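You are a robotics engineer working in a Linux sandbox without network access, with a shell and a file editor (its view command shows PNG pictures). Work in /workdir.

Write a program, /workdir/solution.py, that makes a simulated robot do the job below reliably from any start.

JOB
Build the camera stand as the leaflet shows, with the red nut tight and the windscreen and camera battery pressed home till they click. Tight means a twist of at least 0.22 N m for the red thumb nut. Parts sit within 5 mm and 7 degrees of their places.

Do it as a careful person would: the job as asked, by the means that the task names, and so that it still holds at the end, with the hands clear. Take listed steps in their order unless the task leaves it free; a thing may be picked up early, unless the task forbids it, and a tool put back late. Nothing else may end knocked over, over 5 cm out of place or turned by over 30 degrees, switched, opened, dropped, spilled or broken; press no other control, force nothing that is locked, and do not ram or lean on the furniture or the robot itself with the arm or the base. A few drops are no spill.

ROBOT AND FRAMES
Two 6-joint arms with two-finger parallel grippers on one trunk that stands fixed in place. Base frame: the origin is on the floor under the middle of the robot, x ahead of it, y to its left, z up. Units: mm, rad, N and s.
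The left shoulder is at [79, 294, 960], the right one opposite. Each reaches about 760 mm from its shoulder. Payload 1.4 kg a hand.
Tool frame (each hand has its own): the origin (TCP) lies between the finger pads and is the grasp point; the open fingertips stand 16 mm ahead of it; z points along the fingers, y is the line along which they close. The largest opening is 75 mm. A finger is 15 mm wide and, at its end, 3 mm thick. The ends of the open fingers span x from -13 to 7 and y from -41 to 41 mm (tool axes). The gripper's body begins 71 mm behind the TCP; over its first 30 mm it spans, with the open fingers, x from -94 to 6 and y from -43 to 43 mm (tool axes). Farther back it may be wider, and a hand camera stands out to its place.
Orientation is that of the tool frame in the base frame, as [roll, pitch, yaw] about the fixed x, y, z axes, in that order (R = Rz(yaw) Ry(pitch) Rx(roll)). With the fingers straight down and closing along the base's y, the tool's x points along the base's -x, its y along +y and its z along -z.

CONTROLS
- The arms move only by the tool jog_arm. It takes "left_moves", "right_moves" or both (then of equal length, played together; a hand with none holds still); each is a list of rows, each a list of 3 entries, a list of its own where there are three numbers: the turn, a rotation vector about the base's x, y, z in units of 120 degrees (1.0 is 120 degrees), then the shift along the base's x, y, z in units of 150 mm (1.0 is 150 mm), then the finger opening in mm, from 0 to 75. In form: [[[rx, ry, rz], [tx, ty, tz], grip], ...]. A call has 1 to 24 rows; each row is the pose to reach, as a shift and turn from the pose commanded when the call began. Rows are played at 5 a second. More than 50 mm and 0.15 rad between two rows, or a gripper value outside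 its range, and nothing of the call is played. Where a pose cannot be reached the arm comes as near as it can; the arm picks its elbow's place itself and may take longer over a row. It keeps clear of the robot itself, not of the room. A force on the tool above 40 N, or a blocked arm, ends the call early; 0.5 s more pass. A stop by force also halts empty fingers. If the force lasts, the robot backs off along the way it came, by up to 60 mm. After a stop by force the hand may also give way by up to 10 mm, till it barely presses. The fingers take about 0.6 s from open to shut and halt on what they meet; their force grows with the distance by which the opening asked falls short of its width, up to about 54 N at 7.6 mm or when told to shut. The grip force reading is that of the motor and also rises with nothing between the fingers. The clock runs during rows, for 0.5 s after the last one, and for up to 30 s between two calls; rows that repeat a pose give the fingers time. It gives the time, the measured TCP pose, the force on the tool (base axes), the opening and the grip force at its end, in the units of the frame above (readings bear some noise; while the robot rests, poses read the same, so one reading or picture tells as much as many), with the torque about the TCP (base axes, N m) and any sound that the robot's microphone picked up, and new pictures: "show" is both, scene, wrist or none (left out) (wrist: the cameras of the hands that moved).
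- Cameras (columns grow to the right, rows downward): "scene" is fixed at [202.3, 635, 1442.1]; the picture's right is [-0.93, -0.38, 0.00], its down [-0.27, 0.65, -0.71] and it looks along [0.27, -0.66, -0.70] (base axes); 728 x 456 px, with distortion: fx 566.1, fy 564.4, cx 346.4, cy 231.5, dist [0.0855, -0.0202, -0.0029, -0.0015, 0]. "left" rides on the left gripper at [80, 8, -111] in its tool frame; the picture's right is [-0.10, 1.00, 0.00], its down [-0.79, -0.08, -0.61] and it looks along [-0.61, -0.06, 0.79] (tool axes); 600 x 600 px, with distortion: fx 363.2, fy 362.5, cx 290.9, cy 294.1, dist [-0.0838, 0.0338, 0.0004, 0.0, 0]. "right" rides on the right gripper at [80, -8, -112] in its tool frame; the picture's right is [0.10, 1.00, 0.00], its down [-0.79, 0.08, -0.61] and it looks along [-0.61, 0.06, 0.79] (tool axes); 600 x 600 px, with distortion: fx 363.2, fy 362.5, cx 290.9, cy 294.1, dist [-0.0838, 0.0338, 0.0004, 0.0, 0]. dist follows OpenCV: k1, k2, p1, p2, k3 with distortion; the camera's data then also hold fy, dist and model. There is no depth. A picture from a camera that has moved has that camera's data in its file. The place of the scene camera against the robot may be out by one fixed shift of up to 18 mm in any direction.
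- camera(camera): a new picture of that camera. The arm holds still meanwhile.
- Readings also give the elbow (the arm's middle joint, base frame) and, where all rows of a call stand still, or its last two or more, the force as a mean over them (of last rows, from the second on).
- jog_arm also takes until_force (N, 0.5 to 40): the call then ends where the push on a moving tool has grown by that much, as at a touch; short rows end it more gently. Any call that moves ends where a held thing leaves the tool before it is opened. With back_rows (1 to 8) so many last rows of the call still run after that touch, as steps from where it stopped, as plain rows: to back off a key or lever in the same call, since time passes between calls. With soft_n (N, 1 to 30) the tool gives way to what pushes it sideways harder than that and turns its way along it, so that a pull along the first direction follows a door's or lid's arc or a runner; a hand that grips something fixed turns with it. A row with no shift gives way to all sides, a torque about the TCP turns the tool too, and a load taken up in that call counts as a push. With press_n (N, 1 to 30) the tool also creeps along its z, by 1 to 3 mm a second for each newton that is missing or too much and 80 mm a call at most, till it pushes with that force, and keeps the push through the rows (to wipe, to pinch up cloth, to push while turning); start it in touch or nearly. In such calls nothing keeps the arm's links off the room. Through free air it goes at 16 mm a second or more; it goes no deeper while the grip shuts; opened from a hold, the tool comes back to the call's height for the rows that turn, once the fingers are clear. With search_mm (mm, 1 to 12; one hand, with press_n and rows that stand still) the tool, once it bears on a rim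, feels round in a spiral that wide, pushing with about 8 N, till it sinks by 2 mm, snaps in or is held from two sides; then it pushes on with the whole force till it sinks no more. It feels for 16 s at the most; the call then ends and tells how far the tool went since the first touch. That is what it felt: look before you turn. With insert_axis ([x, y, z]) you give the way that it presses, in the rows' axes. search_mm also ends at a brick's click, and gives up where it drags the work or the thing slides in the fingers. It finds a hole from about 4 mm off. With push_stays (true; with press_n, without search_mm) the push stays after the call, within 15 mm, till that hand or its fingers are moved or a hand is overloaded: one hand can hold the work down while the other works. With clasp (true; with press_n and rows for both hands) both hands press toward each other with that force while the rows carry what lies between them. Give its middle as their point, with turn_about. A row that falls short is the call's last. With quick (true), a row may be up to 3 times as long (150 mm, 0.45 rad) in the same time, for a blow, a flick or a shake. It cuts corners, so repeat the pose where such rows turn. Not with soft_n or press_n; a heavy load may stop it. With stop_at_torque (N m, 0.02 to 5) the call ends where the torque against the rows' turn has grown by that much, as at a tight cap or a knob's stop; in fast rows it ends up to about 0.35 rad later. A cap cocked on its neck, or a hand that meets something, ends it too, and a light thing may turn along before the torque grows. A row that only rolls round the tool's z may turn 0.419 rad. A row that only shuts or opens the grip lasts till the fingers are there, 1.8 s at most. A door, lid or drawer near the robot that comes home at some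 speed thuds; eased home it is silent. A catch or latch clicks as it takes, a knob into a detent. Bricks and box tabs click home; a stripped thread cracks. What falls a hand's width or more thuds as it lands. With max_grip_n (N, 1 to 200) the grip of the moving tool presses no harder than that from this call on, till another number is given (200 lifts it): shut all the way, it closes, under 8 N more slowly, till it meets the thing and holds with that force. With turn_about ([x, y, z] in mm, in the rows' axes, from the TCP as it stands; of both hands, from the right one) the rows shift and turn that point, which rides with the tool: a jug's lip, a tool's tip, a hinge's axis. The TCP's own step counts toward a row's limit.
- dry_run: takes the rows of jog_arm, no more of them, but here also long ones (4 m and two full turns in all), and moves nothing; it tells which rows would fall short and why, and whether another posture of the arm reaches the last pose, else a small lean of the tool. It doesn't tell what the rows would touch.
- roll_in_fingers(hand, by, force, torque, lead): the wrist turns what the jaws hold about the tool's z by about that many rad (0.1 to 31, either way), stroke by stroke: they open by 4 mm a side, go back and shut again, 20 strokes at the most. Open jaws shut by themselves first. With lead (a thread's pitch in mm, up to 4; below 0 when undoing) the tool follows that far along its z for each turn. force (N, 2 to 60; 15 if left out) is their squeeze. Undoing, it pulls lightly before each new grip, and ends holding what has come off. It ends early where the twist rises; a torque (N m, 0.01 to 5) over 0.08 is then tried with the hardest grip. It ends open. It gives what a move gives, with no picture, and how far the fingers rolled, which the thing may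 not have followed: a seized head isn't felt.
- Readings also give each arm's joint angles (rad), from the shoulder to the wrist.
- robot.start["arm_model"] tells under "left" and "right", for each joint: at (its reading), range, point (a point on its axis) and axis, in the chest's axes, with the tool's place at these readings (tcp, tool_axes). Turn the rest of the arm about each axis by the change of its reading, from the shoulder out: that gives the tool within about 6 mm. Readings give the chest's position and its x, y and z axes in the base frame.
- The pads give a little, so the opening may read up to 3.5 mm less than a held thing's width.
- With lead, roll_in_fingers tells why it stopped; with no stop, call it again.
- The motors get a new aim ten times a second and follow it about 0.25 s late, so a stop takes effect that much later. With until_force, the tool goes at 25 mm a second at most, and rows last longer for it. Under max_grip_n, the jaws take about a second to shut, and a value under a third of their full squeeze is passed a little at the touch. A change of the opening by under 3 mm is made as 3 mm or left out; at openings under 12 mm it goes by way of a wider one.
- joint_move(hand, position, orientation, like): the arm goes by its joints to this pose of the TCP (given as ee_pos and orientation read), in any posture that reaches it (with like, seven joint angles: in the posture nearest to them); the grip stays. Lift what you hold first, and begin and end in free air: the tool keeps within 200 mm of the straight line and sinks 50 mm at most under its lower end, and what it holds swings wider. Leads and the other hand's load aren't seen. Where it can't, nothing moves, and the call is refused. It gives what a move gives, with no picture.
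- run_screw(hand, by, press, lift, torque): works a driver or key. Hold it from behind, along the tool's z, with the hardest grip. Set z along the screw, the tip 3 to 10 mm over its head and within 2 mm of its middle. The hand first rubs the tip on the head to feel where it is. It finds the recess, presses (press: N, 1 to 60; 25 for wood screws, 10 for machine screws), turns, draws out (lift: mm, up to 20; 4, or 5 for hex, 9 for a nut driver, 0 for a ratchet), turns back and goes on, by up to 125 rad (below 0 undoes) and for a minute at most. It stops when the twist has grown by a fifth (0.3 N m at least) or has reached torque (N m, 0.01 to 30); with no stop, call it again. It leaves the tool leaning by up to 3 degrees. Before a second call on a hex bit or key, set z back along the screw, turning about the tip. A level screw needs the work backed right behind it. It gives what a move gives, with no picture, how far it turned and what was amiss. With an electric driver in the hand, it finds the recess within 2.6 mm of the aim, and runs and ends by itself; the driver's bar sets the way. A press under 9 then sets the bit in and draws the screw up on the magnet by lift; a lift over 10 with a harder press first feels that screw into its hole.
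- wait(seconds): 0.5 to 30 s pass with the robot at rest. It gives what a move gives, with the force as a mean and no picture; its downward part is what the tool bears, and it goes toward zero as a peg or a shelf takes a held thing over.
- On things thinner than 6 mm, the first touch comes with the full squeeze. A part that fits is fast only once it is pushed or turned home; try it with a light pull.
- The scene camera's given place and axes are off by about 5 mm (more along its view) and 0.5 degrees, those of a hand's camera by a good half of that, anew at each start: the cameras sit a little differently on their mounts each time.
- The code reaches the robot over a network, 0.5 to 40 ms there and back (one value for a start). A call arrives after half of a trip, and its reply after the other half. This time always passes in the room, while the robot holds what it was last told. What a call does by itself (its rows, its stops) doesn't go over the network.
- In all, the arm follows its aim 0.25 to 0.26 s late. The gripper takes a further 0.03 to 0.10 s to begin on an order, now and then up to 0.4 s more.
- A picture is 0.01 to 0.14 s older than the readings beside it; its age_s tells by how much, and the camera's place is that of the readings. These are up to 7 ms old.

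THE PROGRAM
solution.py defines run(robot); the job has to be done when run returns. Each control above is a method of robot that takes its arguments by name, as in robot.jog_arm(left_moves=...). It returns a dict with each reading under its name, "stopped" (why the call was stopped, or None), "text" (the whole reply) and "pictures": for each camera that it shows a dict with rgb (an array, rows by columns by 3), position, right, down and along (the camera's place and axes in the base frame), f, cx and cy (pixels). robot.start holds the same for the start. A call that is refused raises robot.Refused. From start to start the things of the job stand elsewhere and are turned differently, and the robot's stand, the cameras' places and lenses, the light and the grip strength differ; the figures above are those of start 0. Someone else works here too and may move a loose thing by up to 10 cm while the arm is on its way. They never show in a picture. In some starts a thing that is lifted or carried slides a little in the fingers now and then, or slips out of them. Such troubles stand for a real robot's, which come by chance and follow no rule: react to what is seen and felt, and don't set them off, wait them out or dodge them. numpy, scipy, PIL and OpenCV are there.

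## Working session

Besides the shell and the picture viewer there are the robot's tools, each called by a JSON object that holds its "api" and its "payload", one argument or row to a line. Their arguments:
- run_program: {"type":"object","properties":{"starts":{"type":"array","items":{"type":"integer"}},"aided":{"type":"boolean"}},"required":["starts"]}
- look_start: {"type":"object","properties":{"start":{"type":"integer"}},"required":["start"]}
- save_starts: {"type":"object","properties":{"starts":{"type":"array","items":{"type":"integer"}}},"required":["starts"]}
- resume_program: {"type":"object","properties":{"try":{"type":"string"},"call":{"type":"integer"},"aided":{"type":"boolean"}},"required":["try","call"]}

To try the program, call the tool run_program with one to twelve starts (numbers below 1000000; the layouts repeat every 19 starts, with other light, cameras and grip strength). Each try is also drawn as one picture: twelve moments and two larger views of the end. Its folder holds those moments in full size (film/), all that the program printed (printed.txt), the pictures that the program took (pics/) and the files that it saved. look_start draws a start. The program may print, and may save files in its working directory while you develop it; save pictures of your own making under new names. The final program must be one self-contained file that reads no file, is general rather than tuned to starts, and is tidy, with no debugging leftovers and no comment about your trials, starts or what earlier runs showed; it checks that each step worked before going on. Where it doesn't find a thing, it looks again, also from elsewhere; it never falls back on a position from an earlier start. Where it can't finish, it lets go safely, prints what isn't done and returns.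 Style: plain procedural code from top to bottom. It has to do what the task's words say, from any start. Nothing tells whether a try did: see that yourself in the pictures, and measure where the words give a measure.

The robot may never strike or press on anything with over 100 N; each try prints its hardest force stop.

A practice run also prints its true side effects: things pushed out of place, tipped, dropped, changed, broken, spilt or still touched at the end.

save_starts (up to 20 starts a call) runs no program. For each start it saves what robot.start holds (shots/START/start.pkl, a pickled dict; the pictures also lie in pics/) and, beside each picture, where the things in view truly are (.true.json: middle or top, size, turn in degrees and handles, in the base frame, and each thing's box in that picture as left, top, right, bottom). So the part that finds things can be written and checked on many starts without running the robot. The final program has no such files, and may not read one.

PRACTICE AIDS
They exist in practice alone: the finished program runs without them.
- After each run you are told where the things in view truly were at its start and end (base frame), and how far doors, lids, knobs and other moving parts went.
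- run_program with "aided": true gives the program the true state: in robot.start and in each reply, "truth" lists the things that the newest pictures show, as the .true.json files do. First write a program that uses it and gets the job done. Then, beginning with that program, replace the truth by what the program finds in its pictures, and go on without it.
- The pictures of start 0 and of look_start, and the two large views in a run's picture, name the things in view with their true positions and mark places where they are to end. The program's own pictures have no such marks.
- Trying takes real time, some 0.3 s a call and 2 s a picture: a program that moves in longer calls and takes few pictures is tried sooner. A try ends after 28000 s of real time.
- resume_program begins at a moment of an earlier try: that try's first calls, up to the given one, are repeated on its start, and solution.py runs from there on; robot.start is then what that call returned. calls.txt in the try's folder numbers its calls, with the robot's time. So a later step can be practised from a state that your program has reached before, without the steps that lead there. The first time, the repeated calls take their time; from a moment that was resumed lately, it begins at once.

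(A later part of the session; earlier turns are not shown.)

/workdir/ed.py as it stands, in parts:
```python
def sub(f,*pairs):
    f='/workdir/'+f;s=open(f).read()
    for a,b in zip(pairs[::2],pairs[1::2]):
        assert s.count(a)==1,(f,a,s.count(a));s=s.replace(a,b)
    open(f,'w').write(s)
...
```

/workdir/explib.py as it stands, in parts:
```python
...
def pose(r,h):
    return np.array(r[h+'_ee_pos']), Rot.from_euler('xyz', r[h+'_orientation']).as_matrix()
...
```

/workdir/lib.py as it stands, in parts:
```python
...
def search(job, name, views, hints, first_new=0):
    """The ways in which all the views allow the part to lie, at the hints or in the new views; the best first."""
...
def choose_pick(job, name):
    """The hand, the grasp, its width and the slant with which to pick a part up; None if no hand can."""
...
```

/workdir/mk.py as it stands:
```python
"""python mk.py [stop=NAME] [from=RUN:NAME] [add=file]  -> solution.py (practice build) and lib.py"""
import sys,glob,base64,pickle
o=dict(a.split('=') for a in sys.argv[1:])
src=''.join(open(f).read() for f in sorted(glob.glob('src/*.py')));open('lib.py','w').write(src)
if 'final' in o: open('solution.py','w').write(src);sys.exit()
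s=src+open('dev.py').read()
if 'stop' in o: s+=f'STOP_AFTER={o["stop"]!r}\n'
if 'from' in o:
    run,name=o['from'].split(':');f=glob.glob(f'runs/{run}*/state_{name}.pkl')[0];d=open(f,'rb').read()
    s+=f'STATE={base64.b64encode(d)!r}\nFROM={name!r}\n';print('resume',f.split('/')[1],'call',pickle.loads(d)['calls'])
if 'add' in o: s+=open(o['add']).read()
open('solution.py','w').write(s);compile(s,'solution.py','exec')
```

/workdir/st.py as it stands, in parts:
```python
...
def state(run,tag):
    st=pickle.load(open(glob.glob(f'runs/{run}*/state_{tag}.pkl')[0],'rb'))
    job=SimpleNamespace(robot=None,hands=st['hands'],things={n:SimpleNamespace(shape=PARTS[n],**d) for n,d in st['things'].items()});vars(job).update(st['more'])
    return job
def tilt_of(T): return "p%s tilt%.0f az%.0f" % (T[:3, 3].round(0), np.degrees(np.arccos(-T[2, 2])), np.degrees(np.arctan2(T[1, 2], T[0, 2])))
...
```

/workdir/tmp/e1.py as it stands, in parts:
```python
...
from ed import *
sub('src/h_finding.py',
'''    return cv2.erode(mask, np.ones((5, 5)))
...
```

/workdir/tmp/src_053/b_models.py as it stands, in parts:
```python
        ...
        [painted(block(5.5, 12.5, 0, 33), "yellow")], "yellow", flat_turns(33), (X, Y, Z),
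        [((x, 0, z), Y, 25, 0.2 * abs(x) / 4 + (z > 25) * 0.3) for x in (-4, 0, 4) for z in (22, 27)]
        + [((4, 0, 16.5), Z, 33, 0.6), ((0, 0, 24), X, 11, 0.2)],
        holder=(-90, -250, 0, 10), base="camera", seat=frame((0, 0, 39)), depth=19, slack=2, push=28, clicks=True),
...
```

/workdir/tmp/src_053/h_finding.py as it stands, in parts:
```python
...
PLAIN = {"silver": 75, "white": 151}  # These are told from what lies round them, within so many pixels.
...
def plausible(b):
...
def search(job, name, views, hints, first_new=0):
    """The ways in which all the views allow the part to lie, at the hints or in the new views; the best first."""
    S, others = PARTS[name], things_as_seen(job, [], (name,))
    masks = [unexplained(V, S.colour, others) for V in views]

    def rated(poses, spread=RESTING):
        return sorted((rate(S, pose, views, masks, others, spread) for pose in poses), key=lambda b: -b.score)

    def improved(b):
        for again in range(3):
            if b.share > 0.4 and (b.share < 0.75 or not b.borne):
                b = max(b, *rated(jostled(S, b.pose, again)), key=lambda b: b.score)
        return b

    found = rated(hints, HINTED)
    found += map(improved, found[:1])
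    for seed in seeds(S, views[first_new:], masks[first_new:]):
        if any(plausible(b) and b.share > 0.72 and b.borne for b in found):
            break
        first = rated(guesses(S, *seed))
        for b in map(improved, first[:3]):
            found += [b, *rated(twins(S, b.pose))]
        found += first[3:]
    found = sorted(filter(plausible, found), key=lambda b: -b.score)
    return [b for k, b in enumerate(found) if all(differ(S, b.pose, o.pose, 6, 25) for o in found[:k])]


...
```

```bash
cd /workdir && cat > tmp/e4.py <<'E'
import sys; sys.path.insert(0,'.')
from ed import *
sub('src/b_models.py','''        [((x, 0, z), Y, 25, 0.2 * abs(x) / 4 + (z > 25) * 0.3) for x in (-4, 0, 4) for z in (22, 27)]
''','''        [((x, 0, z), Y, 25, (x / 4) ** 4 + (z > 25) * 0.3) for x in (-4, -2, 0, 2, 4) for z in (22, 27)]
''')
E
python tmp/e4.py; python mk.py; cat > tmp/q13.py <<'E'
import re,glob
for f in sorted(glob.glob('runs/04[679]*/log.txt')+glob.glob('runs/05[134]*/log.txt')+glob.glob('runs/03[3578]*/log.txt')+glob.glob('runs/029*/log.txt')):
    L=open(f).read().split('\n')
    for i,a in enumerate(L):
        if 'TROUBLE' in a and re.search('camera (slipped|does not show)',a):
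            t=[b for b in L[:i] if 'take camera' in b][-1]
            print(f[5:-8],t.split(']',1)[1][13:125],'|',' '.join(x.split(':')[0] for x in a.split()[6:9]),a.split("('")[-1][11:22])
E
python tmp/q13.py
cat > tmp/q14.py <<'E'
import sys,re,time; sys.path.insert(0,'.')
from st import *
for f in sorted(glob.glob('runs/05[34]*/state_battery.pkl')):
    run=f.split('/')[1]; job=state(run,'battery'); t=time.time()
    if 'battery' not in job.things: continue
    r=choose_pick(job,'battery')
    if r is None: print(run,None); continue
    hand,g,w,sl=r; tip=g[:3,3]+15.7*g[:3,2]
    old=[l for l in open(f'runs/{run}/log.txt') if 'take battery' in l][0]
    print(run[-3:],hand.name,w,'depth %.1f'%(tip[0]*np.sign(-g[0,3] or 1)+5.5),tilt_of(job.things['battery'].pose@g),'%.0fs'%(time.time()-t),'| old',re.search(r'battery (\w+)',old)[1],re.search(r'p\[.*?az\S+',old)[0])
E
python tmp/q14.py
```

```text
033_start41 left w40.0 slant[0. 0. 0.]0 p[ -56.1 -179.9   43.3] tilt25 az-32 grasp [ 1.3  0.  42.3] [-0.5  0.  -0.9] | regrasp set_down travel slipped out
037_start71 right w40.0 slant[0. 0. 0.]0 p[-124.5  -27.5   23.1] tilt1 az37 grasp [ 0.  -2.7 40. ] [0. 1. 0.] | put_in travel play slipped out
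047_start128 left w40.0 slant[0. 0. 0.]0 p[-137.     1.    45.8] tilt44 az-59 grasp [ 0.   5.4 45.4] [ 0.  -0.7 -0.7] | put_in travel play slipped out
047_start128 left w40.0 slant[0. 0. 0.]0 p[-114.4   48.8   26.9] tilt29 az-111 grasp [ 0.  -6.7 43.9] [ 0.   0.9 -0.5] | regrasp set_down travel slipped out
047_start129 right w40.0 slant[0. 0. 0.]0 p[ -90.2 -170.5   45.6] tilt46 az90 grasp [ 0.  -5.4 45.4] [ 0.   0.7 -0.7] | put_in travel play slipped out
047_start133 left w40.0 slant[0. 0. 0.]0 p[-142.4   54.    42.8] tilt14 az4 grasp [ 0.7  0.  42.6] [-0.3  0.  -1. ] | regrasp set_down travel slipped out
049_start146 left w40.0 slant[0. 0. 0.]0 p[-144.9   37.5   33.8] tilt14 az51 grasp [ 0.   7.4 42. ] [ 0.  -1.  -0.3] | put_in line_up misfit does not sh
053_start183 left w40.0 slant[6. 0. 0.]0 p[-153.9  -58.    55.5] tilt15 az-52 grasp [-2.   0.  55.4] [ 0.3  0.  -1. ] | put_in travel play slipped out
054_start190 left w40.0 slant[0. 0. 0.]0 p[-141.8   54.2   42.7] tilt15 az5 grasp [ 0.7  0.  42.6] [-0.3  0.  -1. ] | regrasp set_down travel slipped out
178 right 25.0 depth 6.4 p[ -22. -254.   20.] tilt16 az112 7s | old right p[ -22.4 -254.3   21.9] tilt16 az112
179 right 25.0 depth 6.4 p[-107. -303.   22.] tilt13 az-162 4s | old left p[-133.9 -306.5   22.3] tilt18 az1
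180 right 25.0 depth 5.6 p[ 164. -283.   18.] tilt43 az70 10s | old right p[ 161.9 -288.    20. ] tilt43 az70
181 right 33.0 depth 4.1 p[  53. -273.   21.] tilt30 az3 15s | old right p[  53.1 -272.9   21. ] tilt30 az3
182 right 25.0 depth 6.4 p[ -15. -357.   16.] tilt15 az100 3s | old right p[ -14.8 -357.5   17.6] tilt15 az100
183 left 25.0 depth 8.5 p[-126. -181.   20.] tilt4 az86 8s | old left p[-125.6 -180.7   19.6] tilt4 az86
184 right 25.0 depth 6.5 p[ -41. -332.   17.] tilt9 az73 3s | old right p[ -40.8 -332.1   19. ] tilt9 az73
185 right 25.0 depth 6.5 p[ -69. -294.   21.] tilt3 az-102 4s | old right p[ -68.9 -293.9   22.8] tilt3 az-102
186 right 25.0 depth 6.1 p[ -81. -371.   14.] tilt30 az125 3s | old right p[ -80.6 -370.7   15.8] tilt30 az125
187 right 25.0 depth 6.5 p[ -16. -226.   21.] tilt1 az-103 4s | old right p[ -16.2 -225.6   17.7] tilt1 az-103
188 right 25.0 depth 5.6 p[  99. -339.   12.] tilt46 az1 10s | old right p[ 117.3 -338.6   16. ] tilt31 az1
189 right 25.0 depth 6.5 p[ -26. -201.   21.] tilt2 az19 5s | old right p[ -14.3 -217.9   17.9] tilt2 az19
190 right 25.0 depth 6.5 p[  69. -343.   16.] tilt3 az-43 2s | old right p[  67.9 -339.5   17.1] tilt17 az-70
191 right 25.0 depth 7.0 p[ -97. -254.   39.] tilt30 az0 2s | old right p[ -97.2 -253.8   38.9] tilt30 az0
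192 right 25.0 depth 6.5 p[   8. -396.   15.] tilt0 az-31 2s | old right p[   7.6 -396.3   17.3] tilt0 az-31
193 right 25.0 depth 6.4 p[ 106. -380.   16.] tilt16 az10 12s | old right p[ 113.1 -376.9   16.6] tilt31 az18
194 right 25.0 depth 6.4 p[ -79. -297.   21.] tilt11 az-54 5s | old right p[ -63.4 -323.6   19.2] tilt34 az120
195 right 25.0 depth 6.5 p[ -30. -283.   21.] tilt2 az76 5s | old right p[ -40.7 -304.4   21.7] tilt17 az65
196 right 25.0 depth 6.4 p[ -69. -331.   18.] tilt19 az135 4s | old right p[ -68.7 -331.2   19.7] tilt19 az135
197 right 25.0 depth 6.4 p[ -23. -253.   21.] tilt13 az112 6s | old right p[ -22.6 -253.2   22.9] tilt13 az112
198 right 25.0 depth 6.4 p[-107. -303.   22.] tilt12 az-169 4s | old right p[-107.  -303.1   23.5] tilt12 az-169
199 right 25.0 depth 5.6 p[ 162. -289.   17.] tilt46 az72 12s | old right p[ 161.6 -288.7   19. ] tilt46 az72
200 right 33.0 depth 4.4 p[  55. -273.   22.] tilt18 az4 17s | old right p[  55.  -272.5   22.4] tilt18 az4
201 right 25.0 depth 6.4 p[ -15. -358.   16.] tilt16 az96 3s | old right p[ -15.1 -357.9   17.7] tilt16 az96
```

```bash
cd /workdir && python mk.py && python lint.py; rm -rf tmp/src_055; cp -r src tmp/src_055
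```

```text
unused global run
attrs never read set()
no docstring []
```

{"api": "run_program", "payload": {
  "starts": [202,203,204,205,206,207,208,209,210,211,212,213]
}}

```text
start 202: the program ran to its end; ended at 1200 s after 485 calls; force stops 0; side effects: none; picture: runs/055_start202/film.png
truly, at the start (base frame, mm): silver post middle [503.0, 225.0, 839.0], turned -90.0 degrees; blue camera arm middle [398.0, 335.0, 755.0], turned 9.0 degrees; black camera middle [246.0, -10.0, 774.0], turned -141.0 degrees; small lamp middle [508.0, -55.0, 776.0], turned -30.0 degrees; white diffuser middle [428.0, -205.0, 770.0], turned -90.0 degrees; silver microphone middle [518.0, -220.0, 789.0], turned -90.0 degrees; red thumb nut middle [279.0, 202.0, 756.0], turned 75.0 degrees; yellow camera battery middle [263.0, -133.0, 751.0], turned -70.0 degrees; orange windscreen middle [226.0, -71.0, 757.0], turned -137.0 degrees; stand plate middle [398.0, 50.0, 767.0], turned -90.0 degrees; grey kit board middle [408.0, 50.0, 755.0], turned -90.0 degrees
truly, at the end (base frame, mm): silver post middle [459.0, 50.0, 847.0], turned -90.0 degrees; blue camera arm middle [413.0, 50.0, 923.0], turned -90.0 degrees; black camera middle [377.0, 51.0, 933.0], turned -90.0 degrees; small lamp middle [460.0, 127.0, 805.0], turned -90.0 degrees; white diffuser middle [453.0, 126.0, 845.0], turned -90.0 degrees; silver microphone middle [460.0, -25.0, 797.0], turned -85.0 degrees; red thumb nut middle [457.0, 50.0, 939.0], turned 50.0 degrees; yellow camera battery middle [377.0, 51.0, 960.0], turned -91.0 degrees; orange windscreen middle [460.0, -25.0, 836.0], turned 151.0 degrees
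[108] the diffuser does not sit in its place
[388] the camera is not where it was
The camera stand is built.

start 203: the program ran to its end; ended at 895 s after 389 calls; force stops 0; side effects: none; picture: runs/055_start203/film.png
truly, at the start (base frame, mm): silver post middle [603.0, 125.0, 839.0], turned -90.0 degrees; blue camera arm middle [464.0, 147.0, 755.0], turned -103.0 degrees; black camera middle [354.0, -7.0, 774.0], turned -121.0 degrees; small lamp middle [567.0, -206.0, 756.0], turned -175.0 degrees; white diffuser middle [528.0, -305.0, 770.0], turned -90.0 degrees; silver microphone middle [618.0, -320.0, 789.0], turned -90.0 degrees; red thumb nut middle [330.0, -142.0, 754.0], turned 84.0 degrees; yellow camera battery middle [448.0, -375.0, 748.0], turned 73.0 degrees; orange windscreen middle [468.0, -191.0, 759.0], turned -13.0 degrees; stand plate middle [498.0, -50.0, 767.0], turned -90.0 degrees; grey kit board middle [508.0, -50.0, 755.0], turned -90.0 degrees
truly, at the end (base frame, mm): silver post middle [559.0, -50.0, 847.0], turned -90.0 degrees; blue camera arm middle [512.0, -49.0, 923.0], turned -91.0 degrees; black camera middle [477.0, -48.0, 933.0], turned -91.0 degrees; small lamp middle [559.0, 26.0, 805.0], turned -90.0 degrees; white diffuser middle [552.0, 26.0, 845.0], turned -90.0 degrees; silver microphone middle [560.0, -126.0, 797.0], turned -90.0 degrees; red thumb nut middle [557.0, -50.0, 939.0], turned -17.0 degrees; yellow camera battery middle [476.0, -48.0, 960.0], turned 89.0 degrees; orange windscreen middle [560.0, -126.0, 836.0], turned 178.0 degrees
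[236] the nut is not where it was
The camera stand is built.

start 204: the program ran to its end; ended at 984 s after 412 calls; force stops 0; side effects: none; picture: runs/055_start204/film.png
truly, at the start (base frame, mm): silver post middle [603.0, 275.0, 839.0], turned -90.0 degrees; blue camera arm middle [523.0, 285.0, 755.0], turned -179.0 degrees; black camera middle [364.0, 96.0, 774.0], turned -60.0 degrees; small lamp middle [564.0, -78.0, 757.0], turned -155.0 degrees; white diffuser middle [528.0, -155.0, 770.0], turned -90.0 degrees; silver microphone middle [618.0, -170.0, 789.0], turned -90.0 degrees; red thumb nut middle [345.0, 242.0, 756.0], turned 16.0 degrees; yellow camera battery middle [419.0, -192.0, 751.0], turned 81.0 degrees; orange windscreen middle [368.0, 170.0, 759.0], turned 129.0 degrees; stand plate middle [498.0, 100.0, 767.0], turned -90.0 degrees; grey kit board middle [508.0, 100.0, 755.0], turned -90.0 degrees
truly, at the end (base frame, mm): silver post middle [559.0, 100.0, 847.0], turned -90.0 degrees; blue camera arm middle [513.0, 101.0, 923.0], turned -91.0 degrees; black camera middle [477.0, 101.0, 933.0], turned -91.0 degrees; small lamp middle [559.0, 176.0, 805.0], turned -91.0 degrees; white diffuser middle [553.0, 176.0, 845.0], turned -91.0 degrees; silver microphone middle [560.0, 24.0, 797.0], turned -85.0 degrees; red thumb nut middle [557.0, 100.0, 939.0], turned -98.0 degrees; yellow camera battery middle [477.0, 101.0, 959.0], turned 89.0 degrees; orange windscreen middle [560.0, 24.0, 836.0], turned 45.0 degrees
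The camera stand is built.

start 205: the program ran to its end; ended at 1014 s after 433 calls; force stops 0; side effects: none; picture: runs/055_start205/film.png
truly, at the start (base frame, mm): silver post middle [553.0, 225.0, 839.0], turned -90.0 degrees; blue camera arm middle [547.0, 338.0, 755.0], turned -91.0 degrees; black camera middle [358.0, -115.0, 776.0], turned -90.0 degrees; small lamp middle [589.0, -63.0, 757.0], turned -123.0 degrees; white diffuser middle [478.0, -205.0, 770.0], turned -90.0 degrees; silver microphone middle [568.0, -220.0, 789.0], turned -90.0 degrees; red thumb nut middle [453.0, 203.0, 756.0], turned 37.0 degrees; yellow camera battery middle [358.0, -306.0, 746.0], turned -145.0 degrees; orange windscreen middle [303.0, -38.0, 759.0], turned -49.0 degrees; stand plate middle [448.0, 50.0, 767.0], turned -90.0 degrees; grey kit board middle [458.0, 50.0, 755.0], turned -90.0 degrees
truly, at the end (base frame, mm): silver post middle [509.0, 50.0, 847.0], turned -90.0 degrees; blue camera arm middle [463.0, 50.0, 923.0], turned -91.0 degrees; black camera middle [427.0, 50.0, 933.0], turned -91.0 degrees; small lamp middle [509.0, 126.0, 805.0], turned -92.0 degrees; white diffuser middle [503.0, 127.0, 845.0], turned -92.0 degrees; silver microphone middle [510.0, -26.0, 797.0], turned -45.0 degrees; red thumb nut middle [507.0, 49.0, 939.0], turned -4.0 degrees; yellow camera battery middle [427.0, 49.0, 959.0], turned -91.0 degrees; orange windscreen middle [510.0, -26.0, 836.0], turned 79.0 degrees
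[366] the battery is not where it was
The camera stand is built.

start 206: the program ran to its end; ended at 908 s after 383 calls; force stops 0; side effects: none; picture: runs/055_start206/film.png
truly, at the start (base frame, mm): silver post middle [553.0, 175.0, 839.0], turned -90.0 degrees; blue camera arm middle [547.0, 284.0, 755.0], turned 97.0 degrees; black camera middle [292.0, 21.0, 774.0], turned -178.0 degrees; small lamp middle [581.0, -177.0, 757.0], turned -176.0 degrees; white diffuser middle [478.0, -255.0, 770.0], turned -90.0 degrees; silver microphone middle [568.0, -270.0, 789.0], turned -90.0 degrees; red thumb nut middle [417.0, 138.0, 756.0], turned -88.0 degrees; yellow camera battery middle [426.0, -234.0, 751.0], turned -35.0 degrees; orange windscreen middle [401.0, -142.0, 759.0], turned -19.0 degrees
truly, at the end (base frame, mm): silver post middle [509.0, 0.0, 847.0], turned -90.0 degrees; blue camera arm middle [463.0, 0.0, 923.0], turned -90.0 degrees; black camera middle [427.0, 1.0, 933.0], turned -90.0 degrees; small lamp middle [509.0, 76.0, 805.0], turned -90.0 degrees; white diffuser middle [503.0, 76.0, 845.0], turned -90.0 degrees; silver microphone middle [510.0, -76.0, 797.0], turned -89.0 degrees; red thumb nut middle [507.0, 0.0, 939.0], turned -111.0 degrees; yellow camera battery middle [427.0, 1.0, 959.0], turned -90.0 degrees; orange windscreen middle [510.0, -76.0, 836.0], turned -180.0 degrees
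The camera stand is built.

start 207: the program ran to its end; ended at 1147 s after 461 calls; force stops 0; side effects: none; picture: runs/055_start207/film.png
truly, at the start (base frame, mm): silver post middle [553.0, 125.0, 839.0], turned -90.0 degrees; blue camera arm middle [497.0, 185.0, 755.0], turned 0.0 degrees; black camera middle [289.0, 42.0, 774.0], turned 11.0 degrees; small lamp middle [578.0, -230.0, 757.0], turned 177.0 degrees; white diffuser middle [478.0, -305.0, 770.0], turned -90.0 degrees; silver microphone middle [568.0, -320.0, 789.0], turned -90.0 degrees; red thumb nut middle [302.0, 101.0, 756.0], turned -36.0 degrees; yellow camera battery middle [565.0, -387.0, 746.0], turned 90.0 degrees; orange windscreen middle [459.0, -222.0, 759.0], turned 148.0 degrees
truly, at the end (base frame, mm): silver post middle [509.0, -49.0, 847.0], turned -90.0 degrees; blue camera arm middle [463.0, -48.0, 923.0], turned -91.0 degrees; black camera middle [427.0, -47.0, 933.0], turned -91.0 degrees; small lamp middle [509.0, 26.0, 805.0], turned -90.0 degrees; white diffuser middle [503.0, 26.0, 845.0], turned -90.0 degrees; silver microphone middle [510.0, -126.0, 797.0], turned -90.0 degrees; red thumb nut middle [507.0, -49.0, 939.0], turned -37.0 degrees; yellow camera battery middle [427.0, -47.0, 959.0], turned 89.0 degrees; orange windscreen middle [510.0, -126.0, 836.0], turned 12.0 degrees
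[217] the arm slipped out of the left hand
[227] the arm is not where it was
[376] the battery is not where it was
The camera stand is built.

start 208: the program ran to its end; ended at 1050 s after 410 calls; force stops 0; side effects: none; picture: runs/055_start208/film.png
truly, at the start (base frame, mm): silver post middle [603.0, 175.0, 839.0], turned -90.0 degrees; blue camera arm middle [504.0, 239.0, 755.0], turned 155.0 degrees; black camera middle [372.0, -71.0, 774.0], turned -18.0 degrees; small lamp middle [638.0, 65.0, 757.0], turned -23.0 degrees; white diffuser middle [528.0, -255.0, 770.0], turned -90.0 degrees; silver microphone middle [618.0, -270.0, 789.0], turned -90.0 degrees; red thumb nut middle [542.0, 138.0, 756.0], turned -102.0 degrees; yellow camera battery middle [478.0, -209.0, 751.0], turned 34.0 degrees; orange windscreen middle [361.0, -173.0, 759.0], turned 150.0 degrees; stand plate middle [498.0, 0.0, 767.0], turned -90.0 degrees; grey kit board middle [508.0, 0.0, 755.0], turned -90.0 degrees
truly, at the end (base frame, mm): silver post middle [559.0, 0.0, 847.0], turned -90.0 degrees; blue camera arm middle [513.0, 0.0, 923.0], turned -90.0 degrees; black camera middle [477.0, 0.0, 933.0], turned -91.0 degrees; small lamp middle [559.0, 76.0, 805.0], turned -91.0 degrees; white diffuser middle [553.0, 76.0, 845.0], turned -92.0 degrees; silver microphone middle [560.0, -76.0, 797.0], turned -73.0 degrees; red thumb nut middle [557.0, 0.0, 939.0], turned -100.0 degrees; yellow camera battery middle [477.0, 0.0, 959.0], turned -91.0 degrees; orange windscreen middle [560.0, -76.0, 836.0], turned 63.0 degrees
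[221] the arm is not where it was
The camera stand is built.

start 209: the program ran to its end; ended at 1049 s after 413 calls; force stops 0; side effects: none; picture: runs/055_start209/film.png
truly, at the start (base frame, mm): silver post middle [603.0, 175.0, 839.0], turned -90.0 degrees; blue camera arm middle [506.0, 303.0, 755.0], turned -9.0 degrees; black camera middle [357.0, 54.0, 774.0], turned 93.0 degrees; small lamp middle [638.0, -52.0, 757.0], turned 3.0 degrees; white diffuser middle [528.0, -255.0, 770.0], turned -90.0 degrees; silver microphone middle [618.0, -270.0, 789.0], turned -90.0 degrees; red thumb nut middle [419.0, 189.0, 756.0], turned -26.0 degrees; yellow camera battery middle [570.0, -352.0, 746.0], turned -163.0 degrees; orange windscreen middle [337.0, -110.0, 760.0], turned -77.0 degrees; stand plate middle [498.0, 0.0, 767.0], turned -90.0 degrees; grey kit board middle [508.0, 0.0, 755.0], turned -90.0 degrees
truly, at the end (base frame, mm): silver post middle [559.0, 0.0, 847.0], turned -90.0 degrees; blue camera arm middle [513.0, 1.0, 923.0], turned -91.0 degrees; black camera middle [477.0, 1.0, 933.0], turned -91.0 degrees; small lamp middle [560.0, 76.0, 805.0], turned -91.0 degrees; white diffuser middle [553.0, 76.0, 845.0], turned -91.0 degrees; silver microphone middle [560.0, -76.0, 797.0], turned -91.0 degrees; red thumb nut middle [557.0, 0.0, 939.0], turned -4.0 degrees; yellow camera battery middle [477.0, 1.0, 959.0], turned 89.0 degrees; orange windscreen middle [560.0, -76.0, 836.0], turned -172.0 degrees
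The camera stand is built.

start 210: the program ran to its end; ended at 952 s after 395 calls; force stops 0; side effects: none; picture: runs/055_start210/film.png
truly, at the start (base frame, mm): silver post middle [553.0, 175.0, 839.0], turned -90.0 degrees; blue camera arm middle [508.0, 364.0, 753.0], turned -172.0 degrees; black camera middle [395.0, -182.0, 775.0], turned -6.0 degrees; small lamp middle [587.0, -120.0, 757.0], turned 35.0 degrees; white diffuser middle [478.0, -255.0, 770.0], turned -90.0 degrees; silver microphone middle [568.0, -270.0, 789.0], turned -90.0 degrees; red thumb nut middle [304.0, 15.0, 756.0], turned 109.0 degrees; yellow camera battery middle [455.0, -325.0, 748.0], turned -77.0 degrees; orange windscreen middle [314.0, -86.0, 759.0], turned -120.0 degrees; stand plate middle [448.0, 0.0, 767.0], turned -90.0 degrees; grey kit board middle [458.0, 0.0, 755.0], turned -90.0 degrees
truly, at the end (base frame, mm): silver post middle [509.0, 0.0, 847.0], turned -90.0 degrees; blue camera arm middle [463.0, 0.0, 923.0], turned -91.0 degrees; black camera middle [428.0, 1.0, 933.0], turned -91.0 degrees; small lamp middle [509.0, 76.0, 805.0], turned -90.0 degrees; white diffuser middle [503.0, 76.0, 845.0], turned -90.0 degrees; silver microphone middle [510.0, -76.0, 797.0], turned -90.0 degrees; red thumb nut middle [507.0, 0.0, 939.0], turned 113.0 degrees; yellow camera battery middle [427.0, 1.0, 959.0], turned -91.0 degrees; orange windscreen middle [510.0, -76.0, 836.0], turned 90.0 degrees
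[317] the camera is not where it was
The camera stand is built.

start 211: the program ran to its end; ended at 941 s after 388 calls; force stops 0; side effects: none; picture: runs/055_start211/film.png
truly, at the start (base frame, mm): silver post middle [603.0, 275.0, 839.0], turned -90.0 degrees; blue camera arm middle [578.0, 376.0, 755.0], turned -173.0 degrees; black camera middle [363.0, -56.0, 774.0], turned -101.0 degrees; small lamp middle [635.0, -12.0, 757.0], turned -26.0 degrees; white diffuser middle [528.0, -155.0, 770.0], turned -90.0 degrees; silver microphone middle [618.0, -170.0, 789.0], turned -90.0 degrees; red thumb nut middle [357.0, 239.0, 756.0], turned -43.0 degrees; yellow camera battery middle [498.0, -289.0, 746.0], turned 54.0 degrees; orange windscreen middle [364.0, 110.0, 759.0], turned 1.0 degrees; stand plate middle [498.0, 100.0, 767.0], turned -90.0 degrees; grey kit board middle [508.0, 100.0, 755.0], turned -90.0 degrees
truly, at the end (base frame, mm): silver post middle [559.0, 100.0, 847.0], turned -90.0 degrees; blue camera arm middle [513.0, 100.0, 923.0], turned -90.0 degrees; black camera middle [477.0, 100.0, 933.0], turned -90.0 degrees; small lamp middle [560.0, 176.0, 805.0], turned -90.0 degrees; white diffuser middle [553.0, 176.0, 845.0], turned -90.0 degrees; silver microphone middle [560.0, 24.0, 797.0], turned -57.0 degrees; red thumb nut middle [557.0, 100.0, 939.0], turned -33.0 degrees; yellow camera battery middle [477.0, 100.0, 960.0], turned 90.0 degrees; orange windscreen middle [560.0, 24.0, 836.0], turned 86.0 degrees
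The camera stand is built.

start 212: the program ran to its end; ended at 1158 s after 465 calls; force stops 0; side effects: none; picture: runs/055_start212/film.png
truly, at the start (base frame, mm): silver post middle [553.0, 275.0, 839.0], turned -90.0 degrees; blue camera arm middle [398.0, 380.0, 755.0], turned 92.0 degrees; black camera middle [392.0, -80.0, 775.0], turned 61.0 degrees; small lamp middle [569.0, 120.0, 757.0], turned 150.0 degrees; white diffuser middle [478.0, -155.0, 770.0], turned -90.0 degrees; silver microphone middle [568.0, -170.0, 789.0], turned -90.0 degrees; red thumb nut middle [427.0, 247.0, 756.0], turned 136.0 degrees; yellow camera battery middle [562.0, -276.0, 746.0], turned 118.0 degrees; orange windscreen middle [293.0, 59.0, 759.0], turned -147.0 degrees; stand plate middle [448.0, 100.0, 767.0], turned -90.0 degrees; grey kit board middle [458.0, 100.0, 755.0], turned -90.0 degrees
truly, at the end (base frame, mm): silver post middle [509.0, 100.0, 847.0], turned -90.0 degrees; blue camera arm middle [463.0, 100.0, 923.0], turned -90.0 degrees; black camera middle [427.0, 101.0, 933.0], turned -90.0 degrees; small lamp middle [510.0, 176.0, 805.0], turned -90.0 degrees; white diffuser middle [503.0, 176.0, 845.0], turned -90.0 degrees; silver microphone middle [510.0, 24.0, 797.0], turned -89.0 degrees; red thumb nut middle [507.0, 100.0, 939.0], turned 120.0 degrees; yellow camera battery middle [427.0, 101.0, 959.0], turned -92.0 degrees; orange windscreen middle [510.0, 24.0, 836.0], turned 109.0 degrees; stand plate middle [448.0, 100.0, 767.0], turned -90.0 degrees
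The camera stand is built.

start 213: the program ran to its end; ended at 944 s after 405 calls; force stops 0; side effects: none; picture: runs/055_start213/film.png
truly, at the start (base frame, mm): silver post middle [553.0, 225.0, 839.0], turned -90.0 degrees; blue camera arm middle [476.0, 265.0, 755.0], turned -12.0 degrees; black camera middle [305.0, 123.0, 774.0], turned 52.0 degrees; small lamp middle [570.0, -60.0, 757.0], turned 79.0 degrees; white diffuser middle [478.0, -205.0, 770.0], turned -90.0 degrees; silver microphone middle [568.0, -220.0, 789.0], turned -90.0 degrees; red thumb nut middle [298.0, 224.0, 756.0], turned -122.0 degrees; yellow camera battery middle [376.0, -258.0, 751.0], turned 32.0 degrees; orange windscreen middle [326.0, -70.0, 759.0], turned -60.0 degrees; stand plate middle [448.0, 50.0, 767.0], turned -90.0 degrees; grey kit board middle [458.0, 50.0, 755.0], turned -90.0 degrees
truly, at the end (base frame, mm): silver post middle [509.0, 50.0, 847.0], turned -90.0 degrees; blue camera arm middle [463.0, 50.0, 923.0], turned -90.0 degrees; black camera middle [427.0, 50.0, 933.0], turned -91.0 degrees; small lamp middle [509.0, 126.0, 805.0], turned -90.0 degrees; white diffuser middle [503.0, 126.0, 845.0], turned -90.0 degrees; silver microphone middle [510.0, -26.0, 797.0], turned -90.0 degrees; red thumb nut middle [507.0, 50.0, 939.0], turned -169.0 degrees; yellow camera battery middle [427.0, 50.0, 959.0], turned -92.0 degrees; orange windscreen middle [510.0, -26.0, 836.0], turned 46.0 degrees
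[252] the left hand did not get hold of the nut
The camera stand is built.
```

```bash
cd /workdir && cat > k14.py <<'E'
"""python k14.py RUN.. : how far a part had moved at each 'not where it was'"""
import re,glob,sys,numpy as np
for r in sys.argv[1:]:
  for f in sorted(glob.glob(f'runs/{r}*/log.txt')):
    L=open(f).read().split('\n')
    for i,a in enumerate(L):
        m=re.search(r'TROUBLE.* (\w+):\d+ Trouble\(.the (\w+) is not where',a)
        if not m: continue
        P=lambda ls:[np.array(x[1].split(),float) for l in ls for x in [re.search(rf'adopt {m[2]} \[(.*?)\]',l)] if x]
        print(f[5:-8],m[2],m[1],P(L[:i])[-1],P(L[i:])[:2][-1],L[i-1].split(m[2])[-1][:50])
E
python k14.py 053 054 055; grep -B3 -A8 "diffuser does not sit" runs/055_start202/log.txt | cut -c1-210;  grep -B3 -A8 "did not get hold" runs/055_start213/log.txt | cut -c1-210
```

```text
053_start184 nut take [-171.5  -94.4    9.2] [-168.5  -91.8    8.5]  0.41/123 (0.5 -0.4 -0.5|3.7 0.2 -4.3)
053_start189 windscreen take [-137.  -173.6   15.1] [-136.8  161.    15. ]  0.16/122 (1.5 -1.4 0.1|-0.7 0.8 -3.3)
054_start190 lamp take [140.7 -52.   12.2] [130.7 -79.2  11.9]  0.47/275 (-4.5 -0.1 1.7|-0.3 2.0 0.7)
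054_start191 battery take [ -90.9 -253.    17.4] [   7.2 -326.9    2.7]  0.07/81 (0.0 0.1 0.1|-0.0 0.0 -0.8)
055_start202 camera take [-153.3  -58.9   47.2] [-59.2 161.2  29.9]  0.39/282 (-0.3 0.2 0.1|0.1 1.0 -0.2)
055_start203 nut take [-170.   -94.7    9. ] [-168.9  -92.5    8.2]  0.36/100 (-0.3 -0.8 0.3|-1.5 0.5 -2.3)
055_start205 battery take [ -90.8 -356.7    1. ] [-138.7 -373.9    1.1]  0.20/109 (-0.1 -0.1 0.0|-0.0 0.0 -0.0)
055_start207 arm take [ 32.7 238.1  10.8] [-38.4 243.   10.5]  0.20/510 (-0.8 0.5 0.2|-0.4 -2.1 0.7)
055_start207 battery take [ -88.6 -253.3   19. ] [ 117.5 -337.8    0.9]  0.10/82 (-0.0 0.1 0.1|0.1 0.0 -0.4)
055_start208 arm take [  6.6 239.2  11.3] [-49.  220.1  10.9]  0.20/406 (0.2 -0.4 2.1|-1.1 1.0 0.1)
055_start210 camera take [ -52.9 -182.2   29.9] [ -65.9 -275.2   21. ]  0.24/233 (2.1 -1.0 0.2|-0.8 -0.1 -4.0)
[104 234s] misfit 0 (-0.8 -0.0 -16.3|0.8 -1.0 -0.4) F [-5.9 -2.9 -2. ]
[104 234s] let_go F [-5.9 -2.9 -2. ] slack (-1.0 -1.0 -1.0|-0.0 -0.1 -0.2)
[108 238s] o036 r kit0.89 (-0.2 0.4 -0.5|-0.0 0.0 0.1) l kit0.83 (-0.1 -0.3 0.1|-0.0 -0.0 -0.0) lamp 0.83/555 (-0.0 0.3 0.6|0.3 0.1 -0.1) diffuser 0.77/246 (-0.5 0.7 0.1|1.1 0.7 0.3)
[108 238s] TROUBLE mount:2539 mount:2390 Trouble('the diffuser does not sit in its place')
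[108 238s] STATE diffuser1 108
[110 240s] hunt diffuser
[113 251s]   look_at v037 left [53.9 76.2 99.7] kit 0.86
[113 251s]   adopt diffuser [ 54.9  81.3 134.6] up [-0.  -0.1  1. ] 0.88 -0.53 207 [144, 113, 109]
[115 256s]   look_at v038 left [ 54.7  78.9 130.3] kit 0.86
[115 256s]   adopt diffuser [55.1 76.8 99.7] up [-0.  0.  1.] 0.94 1.00 210 [161]
[117 264s]   look_at v039 left [55.  75.  95.1] kit 0.85
[117 264s]   adopt diffuser [55.3 76.3 99.7] up [0. 0. 1.] 0.89 1.00 315 [210]
[247 505s] make_sure nut [452, 411] [1.0, -1.0] calls 4 changed False
[247 505s] take nut left w33.0 slant[0. 0. 0.]0 p[-151.  180.   21.] tilt44 az-80 grasp [ 0.   5.4 20.4] [ 0.  -0.7 -0.7]
[249 511s] o085 l kit0.91 (-0.7 -0.9 -0.3|-0.1 0.2 -0.2) nut 0.87/106 (0.0 -0.2 -0.1|0.0 -0.1 1.0)
[252 516s] TROUBLE mount:2539 mount:2383 bring_home:2297 pick_up:1971 take:1883 Trouble('the left hand did not get hold of the nut')
[252 516s] STATE nut1 252
[256 520s] hunt nut
[259 527s]   look_at v086 left [-150.3  174.5   11.1] kit 0.89
[259 527s]   adopt nut [-78.4 192.4  11.6] up [0.  0.1 1. ] 0.86 0.86 102 [190, 172, 141]
[261 531s]   look_at v087 left [-78.2 192.3  10.8] kit 0.87
[261 531s]   adopt nut [-78.8 192.6  11.5] up [0.  0.1 1. ] 0.89 0.86 216 [332, 234]
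[261 531s] make_sure nut [332, 234] [1.0, -1.0] calls 0 changed False
[261 531s] take nut left w33.0 slant[0. 0. 0.]0 p[-81.5 194.5  22.4] tilt27 az-37 grasp [ 0.   3.9 21.7] [ 0.  -0.5 -0.9]
```

```bash
cd /workdir && grep -h "adopt battery" runs/054_start191/log.txt runs/055_start207/log.txt | cut -c1-150; python k14.py 046 047 049 051 | grep -i battery | cut -c1-150; grep -h "adopt battery" runs/0[345]*/log.txt | awk -F'up' '{print $1, $2}' | grep -E "\[ ?-(8[7-9]|9[0-3])\.[0-9]? +-2(4[6-9]|5[0-4])" | cut -c1-130 | head -20; cat k10.py | head -20
```

```text
[17 44s]   adopt battery [ -90.9 -253.    17.4] up [-0.   0.1  1. ] 0.83 0.00 60 [61]
[356 873s]   adopt battery [   7.9 -327.3    2.3] up [-1.   0.1 -0. ] 0.88 0.78 138 [171, 132]
[358 877s]   adopt battery [   7.2 -326.9    2.7] up [-1.   0.2 -0. ] 0.92 0.85 248 [309]
[17 48s]   adopt battery [ -88.6 -253.3   19. ] up [0.1 0.1 1. ] 0.89 0.00 65 [67]
[382 976s]   adopt battery [ 118.  -338.1    0.6] up [-1. -0.  0.] 1.00 0.94 109 [206, 170]
[384 980s]   adopt battery [ 117.5 -337.8    0.9] up [-1.  0.  0.] 1.00 0.89 276 [392, 199]
046_start115 battery take [ -91.4 -253.3   17.9] [   7.  -326.9    2.8]  0.19/73 (0.0 -0.1 -0.0|-0.1 -0.0 1.0)
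049_start144 battery take [ -18.9 -344.5    1.2] [ -83.8 -412.4    1.3]  0.18/92 (-0.0 1.1 0.1|0.2 0.3 -6.6)
049_start150 battery take [ -90.6 -252.7   18.9] [ 117.6 -338.2    1.1]  0.13/82 (-0.0 0.1 0.0|0.1 0.0 0.1)
051_start169 battery make_sure [ 118.2 -338.5    0.9] [  69.4 -412.9    1.5] [411 1003s]   look_at v118 right [ 120.6 -334.7   
051_start173 battery take [-3.00e-01 -3.91e+02  1.50e+00] [ -56.4 -404.1    2.6]  0.03/109 (-0.2 -0.2 -0.0|0.1 -0.0 -0.9)
051_start177 battery take [ -78.8 -320.6    3.9] [-123.8 -362.3    0.7]  0.20/87 (-1.8 -0.2 -0.3|-0.4 -0.9 6.6)
[89 280s]   adopt battery [ -88.8 -249.5   16.7]   [ 0. -0.  1.] 0.89 0.47 143 [117]
[75 199s]   adopt battery [ -90.1 -251.4   16.7]   [-0.  0.  1.] 0.83 0.47 203 [141]
[118 461s]   adopt battery [ -90.7 -250.2   16.7]   [-0.  0.  1.] 0.80 0.24 201 [128]
[95 263s]   adopt battery [ -89.  -250.5   16.6]   [0. 0. 1.] 0.90 0.62 204 [164]
[67 164s]   adopt battery [ -91.  -253.2   19.8]   [-0.  -0.1  1. ] 0.89 0.57 112 [95]
[69 168s]   adopt battery [ -90.4 -251.7   17.1]   [-0. -0.  1.] 0.94 0.94 190 [181]
[87 205s]   adopt battery [ -88.6 -250.8   16.6]   [-0.  0.  1.] 0.91 0.19 163 [128]
[75 209s]   adopt battery [ -89.9 -250.1   16.6]   [-0.  0.  1.] 0.84 0.75 194 [139]
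[91 269s]   adopt battery [ -90.1 -249.5   16.6]   [ 0. -0.  1.] 0.95 0.67 173 [149]
[17 42s]   adopt battery [ -90.9 -252.8   16.8]   [0. 0. 1.] 0.76 0.00 59 [56]
[17 41s]   adopt battery [ -87.8 -250.1   19.1]   [0.2 0.2 1. ] 0.73 0.00 135 [85]
[17 41s]   adopt battery [ -91.4 -253.3   17.9]   [-0.1  0.1  1. ] 0.76 0.00 76 [64]
[17 46s]   adopt battery [ -90.6 -252.7   18.9]   [0.1 0.1 1. ] 0.83 0.00 54 [58]
[17 44s]   adopt battery [ -90.9 -253.    17.4]   [-0.   0.1  1. ] 0.83 0.00 60 [61]
[17 48s]   adopt battery [ -88.6 -253.3   19. ]   [0.1 0.1 1. ] 0.89 0.00 65 [67]
"""python k10.py PARTS RUN... : survey margins, old and new"""
import os; os.environ['OMP_NUM_THREADS']=os.environ['OPENBLAS_NUM_THREADS']='1'
from vw import *
import re,importlib.util
cv2.setNumThreads(1)
sp=importlib.util.spec_from_file_location('old','tmp/lib_047.py');old=importlib.util.module_from_spec(sp);sp.loader.exec_module(old)
ORDER=("post", "microphone", "diffuser", "nut", "arm", "windscreen", "battery", "lamp", "camera")
for run in sys.argv[2:]:
  for f in sorted(glob.glob(f'runs/{run}*/log.txt')):
    tag=f.split('/')[1];views=[]
    for n in range(1,30):
        V=load(tag,n)
        if V.tag=='survey': views.append(V)
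        elif views: break
    for name in sys.argv[1].split(','):
        out=''
        for L in (old,sys.modules['lib']):
            job=SimpleNamespace(hands={},things={m:body(L.PARTS[m],t[2]) for m,t in views[0].things.items() if ORDER.index(m)<ORDER.index(name)})
            F=L.search(job,name,views,holder_poses(PARTS[name]))
            out+=' | '+(' '.join('%d(%+.0f)'%(b.score,b.pose[2,2]) for b in F[:3])+' '+str(carry(F[0].pose,PARTS[name].middle).round()) if F else 'none')
```

```bash
cd /workdir && cat > tmp/e5.py <<'E'
import sys; sys.path.insert(0,'.')
from ed import *
sub('src/h_finding.py','''        if any(plausible(b) and b.share > 0.72 and b.borne for b in found):''',
'''        if any(plausible(b) and b.share > 0.72 and b.borne and (b.match > 0.1 or S.colour in PLAIN) for b in found):''')
E
python tmp/e5.py; python mk.py; python lint.py; cat tmp/src_055/*.py > tmp/lib_055.py; sed -i 's/lib_047/lib_055/' k10.py; tail -3 k10.py; (python k10.py battery,nut 054 > tmp/a.txt &) ; python k10.py battery,windscreen 055 > tmp/b.txt; sleep 8; cat tmp/a.txt tmp/b.txt | awk -F'|' '$2!=$3" " && $2" "!=$3 {a=$2; b=$3; gsub(/ +$/,"",a); gsub(/ +$/,"",b); if (a!=b) print}'; wc -l tmp/a.txt tmp/b.txt
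```

```text
unused global run
attrs never read set()
no docstring []
            F=L.search(job,name,views,holder_poses(PARTS[name]))
            out+=' | '+(' '.join('%d(%+.0f)'%(b.score,b.pose[2,2]) for b in F[:3])+' '+str(carry(F[0].pose,PARTS[name].middle).round()) if F else 'none')
        print(tag,name,out,flush=True)
054_start191 battery  | 60(+1) [ -91. -253.   17.] | 179(+0) 157(-0) 101(-1) [   8. -326.    2.]
055_start207 battery  | 67(+1) [ -89. -253.   19.] | 193(+0) 157(-1) 67(+1) [ 118. -338.    1.]
  20 tmp/a.txt
  24 tmp/b.txt
  44 total
```

```bash
cd /workdir && rm -rf tmp/src_056; cp -r src tmp/src_056
```

```text
(no output)
```

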